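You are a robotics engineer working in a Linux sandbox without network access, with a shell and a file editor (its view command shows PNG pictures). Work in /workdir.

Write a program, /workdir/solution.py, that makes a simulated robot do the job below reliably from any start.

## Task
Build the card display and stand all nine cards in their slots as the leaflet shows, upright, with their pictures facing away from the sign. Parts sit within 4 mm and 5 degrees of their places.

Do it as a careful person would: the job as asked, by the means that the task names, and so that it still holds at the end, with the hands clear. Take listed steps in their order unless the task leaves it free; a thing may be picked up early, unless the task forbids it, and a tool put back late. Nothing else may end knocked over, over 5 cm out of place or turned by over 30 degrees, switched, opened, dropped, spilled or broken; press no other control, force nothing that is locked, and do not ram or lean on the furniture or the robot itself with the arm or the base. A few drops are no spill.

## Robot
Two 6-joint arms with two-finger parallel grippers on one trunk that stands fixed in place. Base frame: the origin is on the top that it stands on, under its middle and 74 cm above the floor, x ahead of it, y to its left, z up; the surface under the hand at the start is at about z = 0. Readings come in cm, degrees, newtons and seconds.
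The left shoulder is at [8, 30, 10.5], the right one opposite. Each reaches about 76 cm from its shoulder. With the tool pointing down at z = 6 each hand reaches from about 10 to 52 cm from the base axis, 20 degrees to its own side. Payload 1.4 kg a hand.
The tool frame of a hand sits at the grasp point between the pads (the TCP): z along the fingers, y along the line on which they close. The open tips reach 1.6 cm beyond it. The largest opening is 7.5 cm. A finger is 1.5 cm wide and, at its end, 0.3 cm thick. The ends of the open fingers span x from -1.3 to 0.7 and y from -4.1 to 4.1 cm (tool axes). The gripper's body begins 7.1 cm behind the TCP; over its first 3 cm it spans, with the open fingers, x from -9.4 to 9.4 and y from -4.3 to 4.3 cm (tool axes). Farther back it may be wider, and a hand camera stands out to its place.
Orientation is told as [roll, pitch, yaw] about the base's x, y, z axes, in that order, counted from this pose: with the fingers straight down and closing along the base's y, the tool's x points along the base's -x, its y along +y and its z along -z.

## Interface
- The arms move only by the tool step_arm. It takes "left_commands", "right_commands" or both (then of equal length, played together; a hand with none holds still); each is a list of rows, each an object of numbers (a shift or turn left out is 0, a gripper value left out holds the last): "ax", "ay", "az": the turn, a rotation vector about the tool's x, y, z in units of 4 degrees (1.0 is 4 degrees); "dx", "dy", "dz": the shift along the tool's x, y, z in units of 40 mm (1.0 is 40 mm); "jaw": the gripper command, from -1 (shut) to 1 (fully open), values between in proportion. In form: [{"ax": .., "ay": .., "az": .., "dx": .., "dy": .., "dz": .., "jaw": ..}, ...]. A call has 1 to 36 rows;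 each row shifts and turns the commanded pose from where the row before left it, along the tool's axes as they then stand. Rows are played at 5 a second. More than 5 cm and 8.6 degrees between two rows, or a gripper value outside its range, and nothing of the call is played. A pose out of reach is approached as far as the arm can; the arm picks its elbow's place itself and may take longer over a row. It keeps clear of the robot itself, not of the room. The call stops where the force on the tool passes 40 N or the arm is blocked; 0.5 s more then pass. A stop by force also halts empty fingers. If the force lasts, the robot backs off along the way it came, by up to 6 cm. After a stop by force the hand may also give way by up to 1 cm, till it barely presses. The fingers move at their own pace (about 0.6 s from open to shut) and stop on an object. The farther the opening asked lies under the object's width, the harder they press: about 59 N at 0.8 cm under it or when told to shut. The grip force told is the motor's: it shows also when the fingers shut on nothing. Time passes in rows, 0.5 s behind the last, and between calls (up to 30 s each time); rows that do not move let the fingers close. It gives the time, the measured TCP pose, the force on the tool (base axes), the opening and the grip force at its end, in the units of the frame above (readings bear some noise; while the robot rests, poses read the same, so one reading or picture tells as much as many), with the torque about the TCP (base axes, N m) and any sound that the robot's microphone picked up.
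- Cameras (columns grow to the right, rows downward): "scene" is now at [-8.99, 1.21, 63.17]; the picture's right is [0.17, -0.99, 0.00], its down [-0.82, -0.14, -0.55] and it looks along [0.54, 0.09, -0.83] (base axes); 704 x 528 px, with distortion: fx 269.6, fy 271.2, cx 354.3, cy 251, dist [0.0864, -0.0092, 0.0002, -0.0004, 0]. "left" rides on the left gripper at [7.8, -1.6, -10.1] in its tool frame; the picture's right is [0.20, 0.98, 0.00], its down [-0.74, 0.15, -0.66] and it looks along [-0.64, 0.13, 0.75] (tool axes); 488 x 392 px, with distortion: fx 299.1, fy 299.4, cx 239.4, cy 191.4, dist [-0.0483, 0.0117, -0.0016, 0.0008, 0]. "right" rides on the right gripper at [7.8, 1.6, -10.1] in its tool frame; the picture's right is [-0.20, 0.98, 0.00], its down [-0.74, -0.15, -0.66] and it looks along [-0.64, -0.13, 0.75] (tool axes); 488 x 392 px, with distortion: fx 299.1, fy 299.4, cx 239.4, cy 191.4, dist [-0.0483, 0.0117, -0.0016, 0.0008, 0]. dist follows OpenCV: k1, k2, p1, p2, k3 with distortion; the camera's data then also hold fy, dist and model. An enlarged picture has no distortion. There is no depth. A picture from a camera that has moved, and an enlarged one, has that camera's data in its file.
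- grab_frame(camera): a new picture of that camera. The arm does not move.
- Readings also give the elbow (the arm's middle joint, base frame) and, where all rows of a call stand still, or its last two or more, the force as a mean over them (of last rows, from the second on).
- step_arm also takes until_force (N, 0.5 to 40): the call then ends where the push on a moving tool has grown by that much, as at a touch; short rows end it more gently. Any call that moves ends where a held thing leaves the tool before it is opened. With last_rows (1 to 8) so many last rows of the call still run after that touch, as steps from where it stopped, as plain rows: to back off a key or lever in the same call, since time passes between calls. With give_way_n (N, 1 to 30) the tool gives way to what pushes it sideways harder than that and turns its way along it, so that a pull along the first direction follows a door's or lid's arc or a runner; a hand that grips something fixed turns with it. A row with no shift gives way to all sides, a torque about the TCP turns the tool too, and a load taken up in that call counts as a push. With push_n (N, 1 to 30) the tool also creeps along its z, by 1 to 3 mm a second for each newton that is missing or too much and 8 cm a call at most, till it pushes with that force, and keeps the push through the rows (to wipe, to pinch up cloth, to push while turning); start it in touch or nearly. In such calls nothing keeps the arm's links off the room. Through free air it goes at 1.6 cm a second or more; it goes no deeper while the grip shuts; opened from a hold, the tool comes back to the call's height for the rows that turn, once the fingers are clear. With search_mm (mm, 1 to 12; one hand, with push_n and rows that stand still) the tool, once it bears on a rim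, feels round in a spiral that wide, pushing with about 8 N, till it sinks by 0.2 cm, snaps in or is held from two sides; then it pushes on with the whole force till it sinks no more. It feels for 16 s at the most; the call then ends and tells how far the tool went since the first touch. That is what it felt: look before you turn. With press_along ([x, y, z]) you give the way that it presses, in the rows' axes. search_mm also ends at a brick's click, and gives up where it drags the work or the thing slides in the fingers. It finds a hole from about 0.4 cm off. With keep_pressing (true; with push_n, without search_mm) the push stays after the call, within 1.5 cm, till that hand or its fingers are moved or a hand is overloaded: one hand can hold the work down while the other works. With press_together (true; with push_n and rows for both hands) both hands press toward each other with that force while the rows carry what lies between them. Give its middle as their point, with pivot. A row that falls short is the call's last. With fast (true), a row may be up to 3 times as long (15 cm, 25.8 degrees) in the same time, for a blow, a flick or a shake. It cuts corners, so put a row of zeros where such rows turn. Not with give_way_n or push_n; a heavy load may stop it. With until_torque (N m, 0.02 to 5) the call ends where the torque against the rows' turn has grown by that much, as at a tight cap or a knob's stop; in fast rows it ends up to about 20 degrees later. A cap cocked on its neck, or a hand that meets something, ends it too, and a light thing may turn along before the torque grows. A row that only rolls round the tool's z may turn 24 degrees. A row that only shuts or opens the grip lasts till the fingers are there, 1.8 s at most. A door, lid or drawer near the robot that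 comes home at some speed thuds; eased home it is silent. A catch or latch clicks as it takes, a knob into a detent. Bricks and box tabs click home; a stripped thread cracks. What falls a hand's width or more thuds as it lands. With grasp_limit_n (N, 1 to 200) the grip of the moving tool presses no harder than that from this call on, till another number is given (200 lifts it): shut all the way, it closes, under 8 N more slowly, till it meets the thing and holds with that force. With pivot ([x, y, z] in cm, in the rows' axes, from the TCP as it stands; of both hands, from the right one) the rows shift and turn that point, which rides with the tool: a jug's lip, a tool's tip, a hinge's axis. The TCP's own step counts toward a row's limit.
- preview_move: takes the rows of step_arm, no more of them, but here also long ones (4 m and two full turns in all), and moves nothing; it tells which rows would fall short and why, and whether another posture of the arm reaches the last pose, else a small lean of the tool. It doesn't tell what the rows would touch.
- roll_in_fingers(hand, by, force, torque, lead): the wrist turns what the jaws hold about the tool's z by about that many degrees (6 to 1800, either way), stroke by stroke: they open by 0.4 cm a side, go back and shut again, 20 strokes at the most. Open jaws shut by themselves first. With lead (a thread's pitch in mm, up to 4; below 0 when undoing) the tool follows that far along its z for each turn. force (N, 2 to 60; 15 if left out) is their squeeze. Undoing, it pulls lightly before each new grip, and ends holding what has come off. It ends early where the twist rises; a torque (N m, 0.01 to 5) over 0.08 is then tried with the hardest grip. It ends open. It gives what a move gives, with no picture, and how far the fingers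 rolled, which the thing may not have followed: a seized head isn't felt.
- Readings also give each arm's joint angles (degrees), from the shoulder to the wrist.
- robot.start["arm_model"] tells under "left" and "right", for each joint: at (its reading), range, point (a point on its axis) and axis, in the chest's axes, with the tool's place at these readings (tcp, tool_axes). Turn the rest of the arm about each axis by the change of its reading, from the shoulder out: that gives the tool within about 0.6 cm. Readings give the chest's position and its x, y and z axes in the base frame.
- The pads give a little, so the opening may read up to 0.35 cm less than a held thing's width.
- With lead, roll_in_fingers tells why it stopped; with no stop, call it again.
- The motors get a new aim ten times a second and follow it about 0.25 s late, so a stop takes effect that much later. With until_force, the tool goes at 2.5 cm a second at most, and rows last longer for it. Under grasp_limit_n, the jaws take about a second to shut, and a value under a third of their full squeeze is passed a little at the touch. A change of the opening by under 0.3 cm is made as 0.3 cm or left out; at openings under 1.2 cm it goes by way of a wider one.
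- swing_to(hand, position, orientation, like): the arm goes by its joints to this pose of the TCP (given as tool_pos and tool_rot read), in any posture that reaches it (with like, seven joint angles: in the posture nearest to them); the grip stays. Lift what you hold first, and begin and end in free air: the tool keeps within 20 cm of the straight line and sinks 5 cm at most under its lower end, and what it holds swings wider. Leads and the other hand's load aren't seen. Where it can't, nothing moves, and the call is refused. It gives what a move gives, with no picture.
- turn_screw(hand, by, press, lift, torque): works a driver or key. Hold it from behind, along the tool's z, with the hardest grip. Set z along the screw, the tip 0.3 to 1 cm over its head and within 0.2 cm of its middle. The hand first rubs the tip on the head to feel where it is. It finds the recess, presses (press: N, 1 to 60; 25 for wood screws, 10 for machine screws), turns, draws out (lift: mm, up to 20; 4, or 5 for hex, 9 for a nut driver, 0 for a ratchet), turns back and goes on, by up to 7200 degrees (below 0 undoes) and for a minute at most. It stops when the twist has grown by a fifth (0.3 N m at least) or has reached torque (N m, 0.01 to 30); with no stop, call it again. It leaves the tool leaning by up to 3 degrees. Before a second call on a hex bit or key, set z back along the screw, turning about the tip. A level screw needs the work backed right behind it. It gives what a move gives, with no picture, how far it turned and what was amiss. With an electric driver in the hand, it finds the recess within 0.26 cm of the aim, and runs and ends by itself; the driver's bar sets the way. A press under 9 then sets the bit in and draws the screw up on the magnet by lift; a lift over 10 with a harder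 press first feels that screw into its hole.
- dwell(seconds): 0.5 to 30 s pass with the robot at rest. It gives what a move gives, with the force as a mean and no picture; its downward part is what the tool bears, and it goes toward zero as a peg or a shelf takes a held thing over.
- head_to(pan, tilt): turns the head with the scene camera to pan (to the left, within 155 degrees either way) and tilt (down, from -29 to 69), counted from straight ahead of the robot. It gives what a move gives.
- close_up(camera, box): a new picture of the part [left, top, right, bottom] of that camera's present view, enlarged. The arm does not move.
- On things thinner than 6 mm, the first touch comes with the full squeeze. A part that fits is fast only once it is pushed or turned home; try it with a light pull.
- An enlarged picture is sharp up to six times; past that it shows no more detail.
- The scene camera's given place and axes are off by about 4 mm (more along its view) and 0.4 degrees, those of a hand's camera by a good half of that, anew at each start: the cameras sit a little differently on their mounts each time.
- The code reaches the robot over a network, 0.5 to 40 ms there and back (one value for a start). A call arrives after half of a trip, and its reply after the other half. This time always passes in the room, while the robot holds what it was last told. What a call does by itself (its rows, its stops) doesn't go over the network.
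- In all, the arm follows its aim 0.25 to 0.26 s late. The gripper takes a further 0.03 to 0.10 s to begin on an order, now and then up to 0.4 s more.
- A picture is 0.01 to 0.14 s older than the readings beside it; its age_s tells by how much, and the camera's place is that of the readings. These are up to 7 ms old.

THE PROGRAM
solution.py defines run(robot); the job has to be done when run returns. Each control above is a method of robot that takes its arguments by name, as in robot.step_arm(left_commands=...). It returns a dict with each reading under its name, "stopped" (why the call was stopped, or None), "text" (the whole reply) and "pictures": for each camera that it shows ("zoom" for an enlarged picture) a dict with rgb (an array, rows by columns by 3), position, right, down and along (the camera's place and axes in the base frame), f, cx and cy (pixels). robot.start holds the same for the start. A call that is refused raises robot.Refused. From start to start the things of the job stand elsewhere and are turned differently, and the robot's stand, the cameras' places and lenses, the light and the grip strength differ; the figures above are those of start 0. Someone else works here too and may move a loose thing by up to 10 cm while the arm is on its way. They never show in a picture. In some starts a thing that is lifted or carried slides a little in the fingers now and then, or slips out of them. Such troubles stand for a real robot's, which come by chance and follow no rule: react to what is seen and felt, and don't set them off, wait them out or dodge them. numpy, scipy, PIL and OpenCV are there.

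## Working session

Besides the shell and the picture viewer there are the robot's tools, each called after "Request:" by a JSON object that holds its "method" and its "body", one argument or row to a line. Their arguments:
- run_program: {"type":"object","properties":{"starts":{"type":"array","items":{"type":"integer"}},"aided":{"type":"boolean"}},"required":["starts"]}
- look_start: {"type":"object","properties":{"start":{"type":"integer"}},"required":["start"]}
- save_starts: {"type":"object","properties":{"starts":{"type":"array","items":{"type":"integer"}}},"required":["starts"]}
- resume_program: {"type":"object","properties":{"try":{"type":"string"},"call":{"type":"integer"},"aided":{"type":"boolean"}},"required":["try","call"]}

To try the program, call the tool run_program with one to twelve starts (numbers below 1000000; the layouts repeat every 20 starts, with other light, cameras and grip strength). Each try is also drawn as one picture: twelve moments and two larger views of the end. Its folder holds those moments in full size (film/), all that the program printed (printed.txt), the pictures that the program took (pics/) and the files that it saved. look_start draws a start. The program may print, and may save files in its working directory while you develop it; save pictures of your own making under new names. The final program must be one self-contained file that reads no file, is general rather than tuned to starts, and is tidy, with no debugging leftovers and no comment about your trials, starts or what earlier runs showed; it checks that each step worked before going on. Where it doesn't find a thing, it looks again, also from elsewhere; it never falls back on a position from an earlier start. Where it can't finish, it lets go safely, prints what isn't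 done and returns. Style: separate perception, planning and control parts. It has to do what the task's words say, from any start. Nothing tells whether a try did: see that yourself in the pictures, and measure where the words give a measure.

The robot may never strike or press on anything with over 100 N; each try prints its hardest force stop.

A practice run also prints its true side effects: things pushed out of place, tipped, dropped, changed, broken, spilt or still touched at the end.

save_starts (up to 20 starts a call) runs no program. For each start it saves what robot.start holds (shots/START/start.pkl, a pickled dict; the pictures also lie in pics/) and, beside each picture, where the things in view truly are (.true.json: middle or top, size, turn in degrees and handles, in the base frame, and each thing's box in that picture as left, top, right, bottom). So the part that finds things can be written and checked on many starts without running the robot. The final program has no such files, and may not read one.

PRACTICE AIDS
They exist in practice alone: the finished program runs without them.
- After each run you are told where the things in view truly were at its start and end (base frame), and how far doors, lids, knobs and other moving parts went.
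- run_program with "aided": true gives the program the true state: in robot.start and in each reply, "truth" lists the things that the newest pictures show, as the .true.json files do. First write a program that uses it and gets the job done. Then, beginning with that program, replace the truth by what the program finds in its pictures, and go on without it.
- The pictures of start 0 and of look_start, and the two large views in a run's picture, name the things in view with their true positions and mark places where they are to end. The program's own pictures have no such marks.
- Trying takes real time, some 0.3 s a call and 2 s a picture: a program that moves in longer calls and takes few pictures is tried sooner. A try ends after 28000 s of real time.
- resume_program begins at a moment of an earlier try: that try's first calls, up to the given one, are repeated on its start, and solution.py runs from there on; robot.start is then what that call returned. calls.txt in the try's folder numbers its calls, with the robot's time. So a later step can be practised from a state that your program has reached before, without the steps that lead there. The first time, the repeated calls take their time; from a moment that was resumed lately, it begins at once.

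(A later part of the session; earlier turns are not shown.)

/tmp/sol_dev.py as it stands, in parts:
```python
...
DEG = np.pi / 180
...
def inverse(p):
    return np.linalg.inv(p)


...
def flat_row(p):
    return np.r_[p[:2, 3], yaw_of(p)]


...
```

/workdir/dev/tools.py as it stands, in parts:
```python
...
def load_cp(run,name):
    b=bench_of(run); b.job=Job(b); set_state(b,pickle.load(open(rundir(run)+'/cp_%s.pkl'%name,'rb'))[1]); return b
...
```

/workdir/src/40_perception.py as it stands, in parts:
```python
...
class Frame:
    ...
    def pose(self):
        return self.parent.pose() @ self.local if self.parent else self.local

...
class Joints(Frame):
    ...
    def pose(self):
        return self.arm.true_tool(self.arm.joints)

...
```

View /workdir/view/a.png

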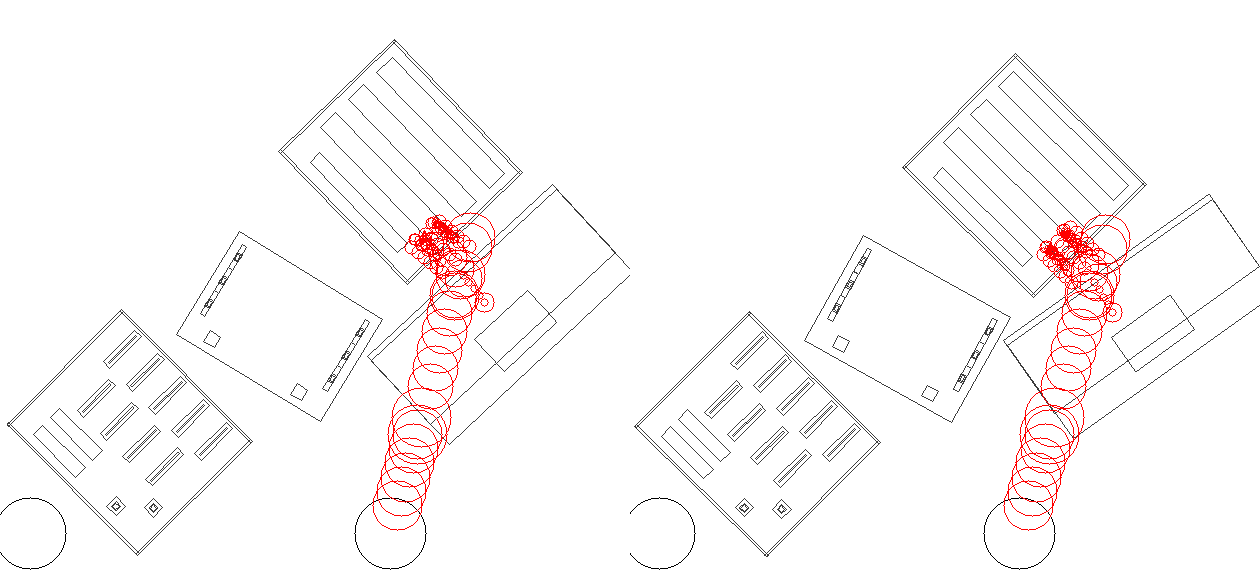

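```bash
cd /workdir/dev; grep -n 'def shelf_shape' -A22 ../src/20_kit.py; grep -n 'def holds' -A22 ../src/20_kit.py;  grep -n 'def leaflet_shape' -A22 ../src/20_kit.py; grep -n 'def green_tray_shape' -A12 ../src/20_kit.py; cat > t79.py <<'E'
from tools import *
seen={}
for f in sorted(glob.glob('/workdir/runs/0[34]*/cp_set_base*')):
    run=f.split('/')[-2]; seen[int(run.split('start')[1])%20]=(run,f[:-4].split('cp_')[1])
for k in sorted(seen):
    try: b=load_cp(*seen[k])
    except Exception as e: print(k,seen[k],'fail'); continue
    r=inverse(b.leaflet.local)@b.shelves[0].pose()@pose(-13.5*X),inverse(b.leaflet.local)@b.shelves[0].pose()@pose(13.5*X)
    print(k,seen[k][0],*[(flat_row(t.local)/[1,1,DEG]).round(0) for t in (b.base,b.green_tray,b.leaflet)],min((x[:2,3].round(1) for x in r),key=lambda p:abs(p[1])),b.right.zeros.local.round(1)[3:])
E
python3 t79.py
```

```text
167:def shelf_shape():
168-    shape = Shape("cream", 2, 0.9, (0, 0, 0.8))
169-    shape.cuboid((-13.5, -1.8, 0), (13.5, 1.8, SHELF_HEIGHT))
170-    for x in (-SLOT_X, SLOT_X):
171-        shape.hole(x, 0, SHELF_HEIGHT, 1.05, 1.55)
172-    for x in (-CARD_PITCH, 0, CARD_PITCH):
173-        shape.hole(x, 0, SHELF_HEIGHT, 6.6, 0.55)
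174-    for y in (-1.2, 1.2):
175-        shape.patch((-13, y, SHELF_HEIGHT), (13, y, SHELF_HEIGHT), 12)
176-    shape.holds(list(itertools.product((-12.5, -10, -7, -3.5, 0), [0], (0.8, 1.5, 1.95, 2.25))), Y, 3.6)
177-    shape.holds(list(itertools.product((-12.5, -10, -7, -3.5, 0), [0], (0.1, -0.35, -0.65))), Y, 3.6, rescue=True)
178-    shape.holds(list(itertools.product((-12.5, -10, -7, -3.5, 0), (-1.2, 1.2), [0.8])), Z, SHELF_HEIGHT, rescue=True)
179-    shape.lies([0 * X, 90 * X], [X])
180-    return shape.done()
181-
182-
183-def post_shape():
184-    shape = Shape("wood", 24, 0.14, (0, 0, 10))
185-    shape.cylinder(0, 0, 0, POST_LENGTH - POST_TIP, 0.6, rim=False)
186-    shape.block((-0.4, -0.4, POST_LENGTH - POST_TIP), (0.4, 0.4, POST_LENGTH))
187-    shape.tubes.append((0, 0, POST_LENGTH - POST_TIP, POST_LENGTH, 0.6, 0.3))
188-    shape.ring(0, 0, POST_LENGTH, 0.3, Z)
189-    shape.ring(0, 0, 0.03, 0.56, -Z)
35:    def holds(self, points, closing, thickness, rescue=False):
36-        """Tool poses that pinch the part at these points, leaning every way; rescue grips only pick it up after a fall."""
37-        leans = np.arange(0, 360, 6)[:, None] * DEG
38-        first = Z if abs(closing[2]) < 0.5 else Y
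39-        z = np.sin(leans) * np.cross(closing, first) - np.cos(leans) * first
40-        flips = (1, -1) if len(self.turns) <= 2 else (1,)
41-        grips = np.concatenate([from_axes(np.cross(flip * closing, z), flip * closing, z, point)
42-                                for point in np.array(points, float) for flip in flips])
43-        self.grips = np.concatenate([self.grips, grips])
44-        self.widths = np.r_[self.widths, np.full(len(grips), thickness)]
45-        self.rescues = np.r_[self.rescues, np.full(len(grips), rescue)]
46-
47-    def lies(self, turns, flips):
48-        """The ways in which the part may lie on a level top, and the half turns that leave its outline as it is."""
49-        corners = np.concatenate([transform(box, frame_points(half)) for box, half in zip(self.boxes, self.halves)])
50-        rests = pose(turn=np.array(turns) * DEG) @ pose(-self.middle)
51-        self.rests = shifted(rests, -np.outer(transform(rests, corners)[..., 2].min(1), Z))
52-        self.twins = pose(self.middle, np.pi * np.array([0 * X, *flips])) @ pose(-self.middle)
53-
54-    def edge(self, a, b, face, other_face, paint=None, hole=False, weight=1.0):
55-        self.edges.append(np.r_[a, b, face, other_face, PAINTS.index(paint or self.paint), hole, weight])
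56-
57-    def prism(self, outline, depth, paint=None):
260:def leaflet_shape():
261-    """The leaflet is only in the way; it is known by the red signs and wooden bases drawn on it."""
262-    shape = Shape("paper")
263-    lean = pose(turn=-30 * DEG * X)
264-    shape.block((-21, 0, 0), (21, 0.1, 29.7), lean)
265-    shape.block((-21, 1, 0), (21, 20, 0.2))
266-    shape.block((-6, 10, 0), (6, 17, 14))
267-    shape.prism(transform(lean, np.array([(-21, 0, 0), (-21, 0, 29.7), (21, 0, 29.7), (21, 0, 0)])), 0.1 * lean[:3, 1])
268-    for paint, x, z, half in (("ink", -14.4, 9.1, 2.2), ("ink", 5.7, 10.15, 2.2), ("ink", 15.2, 8.7, 3.0),
269-                              ("wood", -15.3, 18.4, 3.0), ("wood", 5, 3.7, 2.5), ("wood", 15.2, 3.5, 3.5)):
270-        for rise, weight in ((0, 1.0), (3.0 if z > 5 else -2.6, -0.8)):
271-            shape.patch(*transform(lean, np.array([(x - half, 0, z + rise), (x + half, 0, z + rise)])), 4, paint, weight)
272-    for paint, outline in (("ink", [(-17.1, 8.75), (-11.8, 8.35), (-11.7, 9.55), (-17.0, 9.95)]),
273-                           ("ink", [(2.85, 9.75), (8.5, 9.3), (8.6, 10.65), (2.9, 11.1)]),
274-                           ("wood", [(10.65, 3.2), (19.7, 3.2), (19.7, 9.45), (10.65, 9.45)])):
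275-        shape.drawing(transform(lean, np.array([(x, 0, z) for x, z in outline])), -lean[:3, 1], paint)
276-    return shape.done()
277-
278-
279-# How far a part may be off, in degrees about and cm along its axes, and still find its way in.
280-LEEWAY = {"side": (2.0, 2.0, 1.6, 0.2, 0.2, 0.35), "shelf": (3.0, 1.4, 1.2, 0.25, 0.25, 0.35),
281-          "post": (1.8, 1.8, 90, 0.2, 0.2, 0.35), "sign": (2.5, 1.6, 1.6, 0.25, 0.25, 0.35),
282-          "card": (3.0, 3.0, 2.5, 0.1, 0.14, 0.35)}
252:def green_tray_shape():
253-    shape = Shape("mat")
254-    shape.dish((-15.4, -16.1), (15.4, 10.6), 1.2)
255-    for y in (-15, -9.9, -3.3, 3.3, 9.4):
256-        shape.patch((-14, y, TRAY_FLOOR), (14, y, TRAY_FLOOR), 8)
257-    return shape.done()
258-
259-
260-def leaflet_shape():
261-    """The leaflet is only in the way; it is known by the red signs and wooden bases drawn on it."""
262-    shape = Shape("paper")
263-    lean = pose(turn=-30 * DEG * X)
264-    shape.block((-21, 0, 0), (21, 0.1, 29.7), lean)
0 045_start40 [ 41. -15.  52.] [  71.  -33. -127.] [ 48. -46. 129.] [ -1.4 -11.7] [ 0.4 -0.4  1.7]
1 041_start21 [ 40. -15.  54.] [  70.  -30. -138.] [ 56. -48. 129.] [10.2 -8.1] [3.4 1.4 1. ]
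2 041_start22 [ 41. -16.  53.] [  70.  -31. -140.] [ 40. -40. 145.] [ -9.2 -12.5] [ 1.1  0.8 -1.6]
3 045_start43 [ 40. -16.  52.] [  69.  -32. -131.] [ 50. -46. 144.] [ 1.6 -9.9] [-1.   3.4 -0.4]
4 045_start44 [ 41. -16.  50.] [  71.  -31. -138.] [ 51. -50. 140.] [  6.2 -14.6] [ 5.7 -0.4  4. ]
5 045_start45 [ 41. -16.  51.] [  68.  -32. -138.] [ 45. -44. 142.] [ -1.3 -11.9] [-1.3  0.8 -1.1]
6 045_start46 [ 41. -16.  53.] [  70.  -33. -142.] [ 54. -50. 141.] [  7.3 -11.2] [-3.3  1.5  2.7]
7 046_start47 [ 40. -12.  59.] [  70.  -34. -136.] [ 50. -42. 133.] [-1.6 -6.4] [ 0.   0.8 -0. ]
8 046_start48 [ 40. -11.  61.] [  68.  -33. -135.] [ 50. -44. 126.] [ 3.8 -6.5] [-3.1  0.9 -1.6]
9 045_start49 [ 41. -16.  53.] [  70.  -32. -143.] [ 48. -45. 135.] [  1.7 -12.2] [ 4.3 -1.1  4.6]
10 045_start50 [ 41. -15.  53.] [  69.  -32. -142.] [ 50. -50. 126.] [  9.1 -11.7] [ 1.8 -0.8  1.5]
11 046_start51 [ 41. -16.  53.] [  70.  -31. -132.] [ 48. -51. 125.] [  7.5 -14.7] [ 2.5 -2.1 -1.1]
12 046_start52 [ 40. -14.  54.] [  71.  -32. -136.] [ 53. -49. 122.] [ 8.7 -9.5] [ 3.  -0.1  1.5]
13 046_start53 [ 41. -14.  57.] [  70.  -32. -140.] [ 54. -47. 133.] [ 7.4 -9.1] [ 4.1  0.6 -1. ]
14 041_start34 [ 40. -16.  53.] [  70.  -30. -135.] [ 55. -49. 139.] [  9.3 -10.7] [-0.5 -0.9 -2.3]
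15 046_start55 [ 41. -16.  53.] [  70.  -33. -137.] [ 52. -47. 137.] [ 3.4 -8.8] [-3.   1.  -0.5]
16 046_start56 [ 40. -13.  59.] [  69.  -32. -133.] [ 55. -44. 137.] [ 4.4 -5.4] [-0.   0.9  0.3]
17 041_start37 [ 40. -16.  54.] [  68.  -32. -135.] [ 61. -54. 135.] [17.  -6.8] [-0.5  1.1  0.7]
18 041_start38 [ 41. -16.  52.] [  70.  -34. -135.] [ 53. -52. 130.] [  8.2 -10.8] [ 0.8 -0.5  2.6]
19 041_start19 [ 41. -14.  56.] [  69.  -33. -135.] [ 50. -50. 120.] [ 8.8 -9.7] [3.7 1.1 0.6]
```

```bash
cd /workdir; wc -l src/*; cat src/00_head* src/10_geometry* src/20_kit*
```

```text
    22 src/00_head.py
    70 src/10_geometry.py
   308 src/20_kit.py
   133 src/30_kinematics.py
   773 src/40_perception.py
   550 src/50_planning.py
   135 src/55_sliding.py
   207 src/60_control.py
   253 src/70_task.py
   346 src/75_hands.py
   196 src/80_job.py
  2993 total
"""Build the card display and stand the nine cards in it.

The program has these parts, in this order:
  geometry    rigid motions
  kit         the shapes of the parts, and the leaflet's plan
  kinematics  the arms and the room that they take
  perception  a filter that fits the shapes to the edges in the hand cameras' pictures,
              and so learns both where the parts are and how the arms' readings err
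  planning    grasps, viewpoints and paths that keep clear of everything
  control     joint moves that make up for the joints' friction
  task        the steps of the leaflet, each checked before the next

Lengths are in cm. Joint angles are in degrees, other angles in radians.
"""
import itertools

import cv2
import numpy as np
from scipy import ndimage
from scipy.spatial import ConvexHull
from scipy.spatial.transform import Rotation


# ======================================================================================
# Geometry
# ======================================================================================

DEG = np.pi / 180
X, Y, Z = np.eye(3)


def unit(v):
    return v / np.maximum(np.linalg.norm(v, axis=-1, keepdims=True), 1e-12)


def pose(position=(0, 0, 0), turn=(0, 0, 0)):
    """The 4x4 pose with this position and rotation vector; either may be a stack."""
    position, turn = np.broadcast_arrays(np.asarray(position, float), np.asarray(turn, float))
    result = np.zeros(position.shape[:-1] + (4, 4))
    rotations = Rotation.from_rotvec(turn.reshape(-1, 3).copy()).as_matrix()
    result[..., :3, :3] = rotations.reshape(turn.shape + (3,))
    result[..., :3, 3] = position
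    result[..., 3, 3] = 1
    return result


def from_axes(x, y, z, position):
    columns = np.stack(np.broadcast_arrays(x, y, z, position), -1)
    result = np.zeros(columns.shape[:-2] + (4, 4))
    result[..., :3, :] = columns
    result[..., 3, 3] = 1
    return result


def inverse(p):
    return np.linalg.inv(p)


def transform(p, points):
    """Points (n, 3) moved by a pose or by each of a stack of poses."""
    return points @ np.swapaxes(p[..., :3, :3], -1, -2) + p[..., None, :3, 3]


def turn_of(p):
    return Rotation.from_matrix(p[..., :3, :3]).as_rotvec()


def size_of(p):
    """How far a motion shifts and how far it turns."""
    return np.linalg.norm(p[..., :3, 3], axis=-1), np.linalg.norm(turn_of(p), axis=-1)


def yaw_of(p):
    return np.arctan2(p[1, 0], p[0, 0])


def shifted(p, shift):
    """The pose moved along the world's axes."""
    return pose(shift) @ p


def adjoint(p):
    """Takes a twist (turn, shift) from the frame of p to the frame that p is given in."""
    result = np.zeros((6, 6))
    result[:3, :3] = result[3:, 3:] = p[:3, :3]
    result[3:, :3] = np.cross(p[:3, 3], p[:3, :3].T).T
    return result


def line(a, b, count):
    return np.linspace(np.asarray(a, float), np.asarray(b, float), count)


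# ======================================================================================
# The kit
# ======================================================================================
# Every part's frame is at the middle of its underside, x across the display, y towards its
# back, z up. Pictures and lettering face -y.

COLOURS = {"wood": (215, 175, 120), "cream": (205, 198, 180), "sign": (165, 45, 45), "mat": (70, 110, 70),
           "tray": (200, 195, 185), "paper": (205, 198, 185), "ink": (125, 60, 55),
           "red": (150, 30, 35), "blue": (50, 75, 140), "yellow": (190, 155, 45),
           "green": (35, 100, 55), "pink": (205, 130, 140), "purple": (80, 45, 110), "orange": (200, 100, 30),
           "teal": (30, 110, 110), "black": (30, 28, 28)}
PAINTS = list(COLOURS)


def frame_points(half):
    """Points along the edges of a box."""
    grid = np.array(list(itertools.product(*(np.linspace(-h, h, 2 + int(h / 0.9)) for h in half))))
    return grid[np.isclose(np.abs(grid), half).sum(1) >= 2]


class Shape:
    """Boxes that hide and obstruct, edges to fit to pictures, coloured spots to search for, and grips."""

    def __init__(self, paint, symmetry=1, weight=0.0, middle=(0, 0, 0)):
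        self.paint, self.weight, self.middle = paint, weight, np.array(middle, float)
        self.grips, self.widths, self.rescues, self.long_axis = np.zeros((0, 4, 4)), np.zeros(0), np.zeros(0, bool), X
        self.turns = pose(turn=np.outer(np.arange(symmetry) * 2 * np.pi / symmetry, Z))
        self.boxes, self.halves, self.edges, self.tubes, self.spots = [], [], [], [], []

    def block(self, low, high, frame=np.eye(4)):
        self.boxes.append(frame @ pose(np.add(low, high) / 2))
        self.halves.append(np.subtract(high, low) / 2)

    def holds(self, points, closing, thickness, rescue=False):
        """Tool poses that pinch the part at these points, leaning every way; rescue grips only pick it up after a fall."""
        leans = np.arange(0, 360, 6)[:, None] * DEG
        first = Z if abs(closing[2]) < 0.5 else Y
        z = np.sin(leans) * np.cross(closing, first) - np.cos(leans) * first
        flips = (1, -1) if len(self.turns) <= 2 else (1,)
        grips = np.concatenate([from_axes(np.cross(flip * closing, z), flip * closing, z, point)
                                for point in np.array(points, float) for flip in flips])
        self.grips = np.concatenate([self.grips, grips])
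        self.widths = np.r_[self.widths, np.full(len(grips), thickness)]
        self.rescues = np.r_[self.rescues, np.full(len(grips), rescue)]

    def lies(self, turns, flips):
        """The ways in which the part may lie on a level top, and the half turns that leave its outline as it is."""
        corners = np.concatenate([transform(box, frame_points(half)) for box, half in zip(self.boxes, self.halves)])
        rests = pose(turn=np.array(turns) * DEG) @ pose(-self.middle)
        self.rests = shifted(rests, -np.outer(transform(rests, corners)[..., 2].min(1), Z))
        self.twins = pose(self.middle, np.pi * np.array([0 * X, *flips])) @ pose(-self.middle)

    def edge(self, a, b, face, other_face, paint=None, hole=False, weight=1.0):
        self.edges.append(np.r_[a, b, face, other_face, PAINTS.index(paint or self.paint), hole, weight])

    def prism(self, outline, depth, paint=None):
        """The edges of an outline, anticlockwise about depth, that is drawn out along depth."""
        outline, depth = np.array(outline, float), np.array(depth, float)
        along = unit(np.roll(outline, -1, 0) - outline)
        axis = unit(depth)
        faces = np.cross(along, axis)
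        for k, (a, b) in enumerate(zip(outline, np.roll(outline, -1, 0))):
            for offset, cap in ((0, -axis), (depth, axis)):
                self.edge(a + offset, b + offset, cap, faces[k], paint)
            if np.cross(along[k - 1], along[k]) @ axis > 0.05:
                self.edge(a, a + depth, faces[k - 1], faces[k], paint)

    def cuboid(self, low, high, paint=None):
        (x0, y0, z0), (x1, y1, z1) = low, high
        self.block(low, high)
        self.prism([(x0, y0, z0), (x1, y0, z0), (x1, y1, z0), (x0, y1, z0)], (0, 0, z1 - z0), paint)

    def dish(self, low, high, rim):
        (x0, y0), (x1, y1) = low, high
        self.block((x0, y0, 0), (x1, y1, TRAY_FLOOR))
        for a, b in (((x0, y0), (x0 + 0.4, y1)), ((x1 - 0.4, y0), (x1, y1)),
                     ((x0, y0), (x1, y0 + 0.4)), ((x0, y1 - 0.4), (x1, y1))):
            self.block((*a, 0), (*b, rim))

    def hole(self, x, y, z, length, width):
        corners = np.array([(-1, -1), (1, -1), (1, 1), (-1, 1)]) * (length / 2, width / 2) + (x, y)
        for a, b in zip(corners, np.roll(corners, -1, 0)):
            self.edge((*a, z), (*b, z), Z, np.cross(Z, unit(np.r_[b - a, 0])), hole=True)

    def drawing(self, outline, face, paint):
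        """An outline on a face, with this paint on its left as it is seen."""
        for a, b in zip(outline, np.roll(outline, -1, 0)):
            self.edge(0.96 * a + 0.04 * b, 0.04 * a + 0.96 * b, face, np.cross(unit(b - a), face), paint, hole=2)

    def cylinder(self, x, y, bottom, top, radius, rim=True):
        self.block((x - radius * 0.85, y - radius * 0.85, bottom), (x + radius * 0.85, y + radius * 0.85, top))
        self.tubes.append((x, y, bottom, top, radius, radius))
        if rim:
            self.ring(x, y, top, radius, Z)

    def ring(self, x, y, z, radius, face, hole=False, corners=12):
        angles = np.linspace(0, 2 * np.pi, corners + 1)
        spokes = np.c_[np.cos(angles), np.sin(angles), 0 * angles] * radius / np.cos(np.pi / corners)
        for a, b in zip(spokes, spokes[1:]):
            self.edge(a + (x, y, z), b + (x, y, z), face, unit(a + b) * (-1 if hole else 1), hole=hole, weight=0.7)

    def patch(self, a, b, count, paint=None, weight=1.0):
        """Spots that have this paint or, with a weight below zero, any other."""
        self.spots += [np.r_[p, PAINTS.index(paint or self.paint), weight] for p in line(a, b, count)]

    def surround(self, x, y, z, weight):
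        corners = [(-x, -y, z), (x, -y, z), (x, y, z), (-x, y, z), (-x, -y, z)]
        for a, b in zip(corners, corners[1:]):
            self.patch(a, b, 6, weight=-weight)

    def done(self):
        self.boxes, self.halves = np.array(self.boxes), np.array(self.halves)
        self.skin = np.concatenate([transform(box, frame_points(half)) for box, half in zip(self.boxes, self.halves)])
        self.skin = self.skin[np.unique(np.floor(self.skin / 1.3), axis=0, return_index=True)[1]]
        self.edges = np.array(self.edges).reshape(-1, 15)
        self.spots = np.array(self.spots).reshape(-1, 5)
        return self


BASE_TOP, SLOT_FLOOR, SLOT_X, SLOT_Y = 2.0, 0.6, 12.0, -1.72
SOCKET_X, SOCKET_Y, SOCKET_TOP, SOCKET_FLOOR = 8.5, 7.6, 5.0, 2.2
STEP_RUN, STEP_TOPS, TAB_HEIGHT, TAB_TIP = 4.5, (3.4, 6.4, 9.4), 1.4, 0.6
SHELF_HEIGHT, CARD_PITCH, CARD_DEPTH = 1.6, 7.3, 1.2
POST_LENGTH, POST_TIP, SIGN_DEPTH = 20.0, 1.0, 2.5
CARD_WIDTH, CARD_THICKNESS, CARD_HEIGHT = 6.4, 0.24, 8.5
TRAY_FLOOR = 0.5


def base_shape():
    shape = Shape("wood")
    shape.cuboid((-14, -10, 0), (14, 10, BASE_TOP))
    for side in (-1, 1):
        shape.hole(side * SLOT_X, SLOT_Y, BASE_TOP, 0.96, 13.56)
        shape.cylinder(side * SOCKET_X, SOCKET_Y, BASE_TOP, SOCKET_TOP, 1.2)
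        shape.ring(side * SOCKET_X, SOCKET_Y, SOCKET_TOP, 0.78, Z, hole=True)
    for y in (-9, -3, 3, 9):
        shape.patch((-13, y, BASE_TOP), (13, y, BASE_TOP), 8)
    shape.surround(16.5, 12.5, BASE_TOP, 0.8)
    return shape.done()


def side_shape():
    shape = Shape("wood", 1, 0.55, (0, 1.4, 3.9))
    outline = [(6.55, 0), (6.75, 0.2), (6.75, STEP_TOPS[2])]
    for step in (2, 1, 0):
        y, z = (step - 1) * STEP_RUN, STEP_TOPS[step]
        shape.block((-0.45, y - STEP_RUN / 2, 0), (0.45, y + STEP_RUN / 2, z))
        shape.block((-0.45, y - 0.7, z), (0.45, y + 0.7, z + TAB_HEIGHT))
        shape.block((-0.25, y - 0.45, z + TAB_HEIGHT), (0.25, y + 0.45, z + TAB_HEIGHT + TAB_TIP))
        outline += [(y + 0.7, z), (y + 0.7, z + TAB_HEIGHT), (y - 0.7, z + TAB_HEIGHT), (y - 0.7, z),
                    (y - STEP_RUN / 2, z), (y - STEP_RUN / 2, STEP_TOPS[step - 1] if step else 0.2)]
        shape.patch((0, y - 1.5, z), (0, y + 1.5, z), 3)
    shape.prism([(-0.45, y, z) for y, z in outline + [(-6.55, 0)]], (0.9, 0, 0))
    lengths = np.array([edge[3:6] - edge[:3] for edge in shape.edges])
    under_tip = np.array([np.isclose(edge[2], np.add(STEP_TOPS, TAB_HEIGHT)).any() for edge in shape.edges])
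    for edge, faint in zip(shape.edges, under_tip & (lengths[:, 2] == 0)):
        edge[14] = 0.0 if faint else 1.0
    shape.holds([(0, y, z) for y, z in ((-5.5, 2.6), (-3.5, 2.6), (-1, 5.3), (1, 5.3), (3.5, 5), (5.5, 5), (3.5, 8.3),
                                        (5.5, 8.3), (0, 1.2), (5.5, 1.2))], X, 0.9)
    shape.holds([(x, 4.5, z) for x in (-1.3, 1.3) for z in (8.7, 9.1)], Y, 4.5, rescue=True)
    shape.holds([(x, y, 1.7) for x in (-1.3, 1.3) for y in (-6.3, -6.0)], Z, 3.4, rescue=True)
    shape.lies([90 * Y, -90 * Y], [])
    return shape.done()


def shelf_shape():
    shape = Shape("cream", 2, 0.9, (0, 0, 0.8))
    shape.cuboid((-13.5, -1.8, 0), (13.5, 1.8, SHELF_HEIGHT))
    for x in (-SLOT_X, SLOT_X):
        shape.hole(x, 0, SHELF_HEIGHT, 1.05, 1.55)
    for x in (-CARD_PITCH, 0, CARD_PITCH):
        shape.hole(x, 0, SHELF_HEIGHT, 6.6, 0.55)
    for y in (-1.2, 1.2):
        shape.patch((-13, y, SHELF_HEIGHT), (13, y, SHELF_HEIGHT), 12)
    shape.holds(list(itertools.product((-12.5, -10, -7, -3.5, 0), [0], (0.8, 1.5, 1.95, 2.25))), Y, 3.6)
    shape.holds(list(itertools.product((-12.5, -10, -7, -3.5, 0), [0], (0.1, -0.35, -0.65))), Y, 3.6, rescue=True)
    shape.holds(list(itertools.product((-12.5, -10, -7, -3.5, 0), (-1.2, 1.2), [0.8])), Z, SHELF_HEIGHT, rescue=True)
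    shape.lies([0 * X, 90 * X], [X])
    return shape.done()


def post_shape():
    shape = Shape("wood", 24, 0.14, (0, 0, 10))
    shape.cylinder(0, 0, 0, POST_LENGTH - POST_TIP, 0.6, rim=False)
    shape.block((-0.4, -0.4, POST_LENGTH - POST_TIP), (0.4, 0.4, POST_LENGTH))
    shape.tubes.append((0, 0, POST_LENGTH - POST_TIP, POST_LENGTH, 0.6, 0.3))
    shape.ring(0, 0, POST_LENGTH, 0.3, Z)
    shape.ring(0, 0, 0.03, 0.56, -Z)
    shape.patch((0, 0, 4), (0, 0, 19), 8)
    shape.holds([(0, 0, z) for z in (3, 6, 9, 12, 15, 17.5)], Y, 1.2)
    shape.holds([(x, 0, z) for x in (-1.2, -0.9, 0.9, 1.2) for z in (3, 7, 13, 17)], Y, 1.2, rescue=True)
    shape.lies([90 * X], [X])
    shape.long_axis = Z
    return shape.done()


def sign_shape():
    shape = Shape("sign", 1, 1.2, (0, 0, 2.25))
    shape.cuboid((-10.5, -1.1, 0), (10.5, 1.1, 4.5))
    for x in (-SOCKET_X, SOCKET_X):
        shape.ring(x, 0, 0, 0.72, -Z, hole=True, corners=6)
    for y in (-0.6, 0.6):
        shape.patch((-10, y, 4.5), (10, y, 4.5), 12)
    shape.holds(list(itertools.product((-9, -6, -3, 0, 3, 6, 9), [0], (2.2, 3.7))), Y, 2.2)
    shape.holds(list(itertools.product((-9, -6, -3, 0, 3, 6, 9), [0], [0.8])), Y, 2.2, rescue=True)
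    shape.holds(list(itertools.product((-9, -6, -3, 0, 3, 6, 9), (-1.2, 1.2), [2.25])), Z, 4.5, rescue=True)
    shape.lies([0 * X, 90 * X], [X])
    return shape.done()


def card_shape(paint):
    shape = Shape(paint, 1, 0.09, (0, 0, CARD_HEIGHT / 2))
    x, y = CARD_WIDTH / 2, CARD_THICKNESS / 2
    shape.cuboid((-x, -y, 0), (x, y, CARD_HEIGHT))
    shape.drawing(np.array([(-2.32, -y, 2.6), (-2.32, -y, 7.6), (2.32, -y, 7.6), (2.32, -y, 2.6)]), -Y, paint)
    shape.patch((-2.8, 0, 8.1), (2.8, 0, 8.1), 5)
    for side in (-2.8, 2.8):
        shape.patch((side, 0, 5), (side, 0, 7), 2)
    shape.holds(list(itertools.product((-2.4, -1.2, 0, 1.2, 2.4), [0], (7.3, 8.3)))
                + list(itertools.product((-2.4, 2.4), [0], (1, 3.5, 5.7))), Y, CARD_THICKNESS)
    shape.lies([90 * X], [X, Y, Z])
    return shape.done()


# Where the white tray's holders are.
CARD_HOLDERS = [(0, y) for y in (-5.4, 0, 5.4, 10.8)] + [(-8.82, y) for y in (-8.1, -2.7, 2.7, 8.1, 13.5)]
PACKED_CARDS = ["pink", "red", "teal", "yellow", "green", "purple", "blue", "orange", "black"]
SIDE_HOLDERS = [(6.6, -3.5), (10.6, -3.5)]
POST_HOLDERS = [(6.14, 14.3), (10.36, 9.71)]
CARD_HOLDER_FLOOR, HOLDER_TOP, POST_HOLDER_TOP = 0.7, 1.85, 3.25

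# Where the parts lie on the green tray.
SHELF_PLACES, SIGN_PLACE = (-6.6, 0, 6.6), -12.6

# The leaflet: the rows from the front, each from the left as seen from the front.
LEAFLET = [["red", "blue", "yellow"], ["green", "pink", "purple"], ["orange", "teal", "black"]]


def white_tray_shape():
    shape = Shape("tray")
    shape.dish((-13.4, -12.8), (13.6, 18.1), 1.5)
    for x, y in CARD_HOLDERS:
        shape.cuboid((x - 3.7, y - 0.78, TRAY_FLOOR), (x + 3.7, y + 0.78, HOLDER_TOP), "wood")
    for x, y in SIDE_HOLDERS:
        shape.block((x - 1.1, y - 5.0, TRAY_FLOOR), (x + 1.1, y + 5.0, HOLDER_TOP))
    for x, y in POST_HOLDERS:
        shape.block((x - 1.1, y - 1.1, TRAY_FLOOR), (x + 1.1, y + 1.1, POST_HOLDER_TOP))
    return shape.done()


def green_tray_shape():
    shape = Shape("mat")
    shape.dish((-15.4, -16.1), (15.4, 10.6), 1.2)
    for y in (-15, -9.9, -3.3, 3.3, 9.4):
        shape.patch((-14, y, TRAY_FLOOR), (14, y, TRAY_FLOOR), 8)
    return shape.done()


def leaflet_shape():
    """The leaflet is only in the way; it is known by the red signs and wooden bases drawn on it."""
    shape = Shape("paper")
    lean = pose(turn=-30 * DEG * X)
    shape.block((-21, 0, 0), (21, 0.1, 29.7), lean)
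    shape.block((-21, 1, 0), (21, 20, 0.2))
    shape.block((-6, 10, 0), (6, 17, 14))
    shape.prism(transform(lean, np.array([(-21, 0, 0), (-21, 0, 29.7), (21, 0, 29.7), (21, 0, 0)])), 0.1 * lean[:3, 1])
    for paint, x, z, half in (("ink", -14.4, 9.1, 2.2), ("ink", 5.7, 10.15, 2.2), ("ink", 15.2, 8.7, 3.0),
                              ("wood", -15.3, 18.4, 3.0), ("wood", 5, 3.7, 2.5), ("wood", 15.2, 3.5, 3.5)):
        for rise, weight in ((0, 1.0), (3.0 if z > 5 else -2.6, -0.8)):
            shape.patch(*transform(lean, np.array([(x - half, 0, z + rise), (x + half, 0, z + rise)])), 4, paint, weight)
    for paint, outline in (("ink", [(-17.1, 8.75), (-11.8, 8.35), (-11.7, 9.55), (-17.0, 9.95)]),
                           ("ink", [(2.85, 9.75), (8.5, 9.3), (8.6, 10.65), (2.9, 11.1)]),
                           ("wood", [(10.65, 3.2), (19.7, 3.2), (19.7, 9.45), (10.65, 9.45)])):
        shape.drawing(transform(lean, np.array([(x, 0, z) for x, z in outline])), -lean[:3, 1], paint)
    return shape.done()


# How far a part may be off, in degrees about and cm along its axes, and still find its way in.
LEEWAY = {"side": (2.0, 2.0, 1.6, 0.2, 0.2, 0.35), "shelf": (3.0, 1.4, 1.2, 0.25, 0.25, 0.35),
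          "post": (1.8, 1.8, 90, 0.2, 0.2, 0.35), "sign": (2.5, 1.6, 1.6, 0.25, 0.25, 0.35),
          "card": (3.0, 3.0, 2.5, 0.1, 0.14, 0.35)}


class Place:
    """Where a part belongs on the base, how deep it goes in, and at which points it meets which other places' parts."""

    def __init__(self, name, kind, position, depth, ends, supports=(None, None)):
        self.name, self.kind, self.local, self.depth = name, kind, pose(position), depth
        self.tolerances = np.multiply(LEEWAY[kind.split()[-1]], [DEG, DEG, DEG, 1, 1, 1])
        self.ends, self.supports = np.array([np.negative(ends), ends], float), supports
        self.part = None
        self.grab = {"shelf": 0.9, "sign": 0.9}.get(kind, 0.4)      # a part that has sunk this far has found its way


def leaflet_steps():
    """The places of the leaflet's steps, in its order."""
    sides = [Place(f"{name} side", "side", (sign * SLOT_X, SLOT_Y, SLOT_FLOOR), BASE_TOP - SLOT_FLOOR, 6.5 * Y)
             for name, sign in (("left", -1), ("right", 1))]
    shelves = [Place(f"{name} shelf", "shelf", (0, SLOT_Y + (row - 1) * STEP_RUN, SLOT_FLOOR + STEP_TOPS[row]),
                     TAB_HEIGHT + TAB_TIP, SLOT_X * X, sides) for row, name in enumerate(("front", "middle", "back"))]
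    posts = [Place(f"{name} post", "post", (sign * SOCKET_X, SOCKET_Y, SOCKET_FLOOR), SOCKET_TOP - SOCKET_FLOOR, 0 * X)
             for name, sign in (("left", -1), ("right", 1))]
    header = [Place("sign", "sign", (0, SOCKET_Y, SOCKET_FLOOR + POST_LENGTH - SIGN_DEPTH), SIGN_DEPTH, SOCKET_X * X, posts)]
    rows = [[Place(f"{paint} card", f"{paint} card", shelf.local[:3, 3] + ((column - 1) * CARD_PITCH, 0, SHELF_HEIGHT - CARD_DEPTH),
                   CARD_DEPTH, CARD_WIDTH / 2 * X, (shelf, shelf)) for column, paint in enumerate(paints)]
            for shelf, paints in zip(shelves, LEAFLET)]
    return [sides] + [[shelf] for shelf in shelves] + [posts, header] + rows
```

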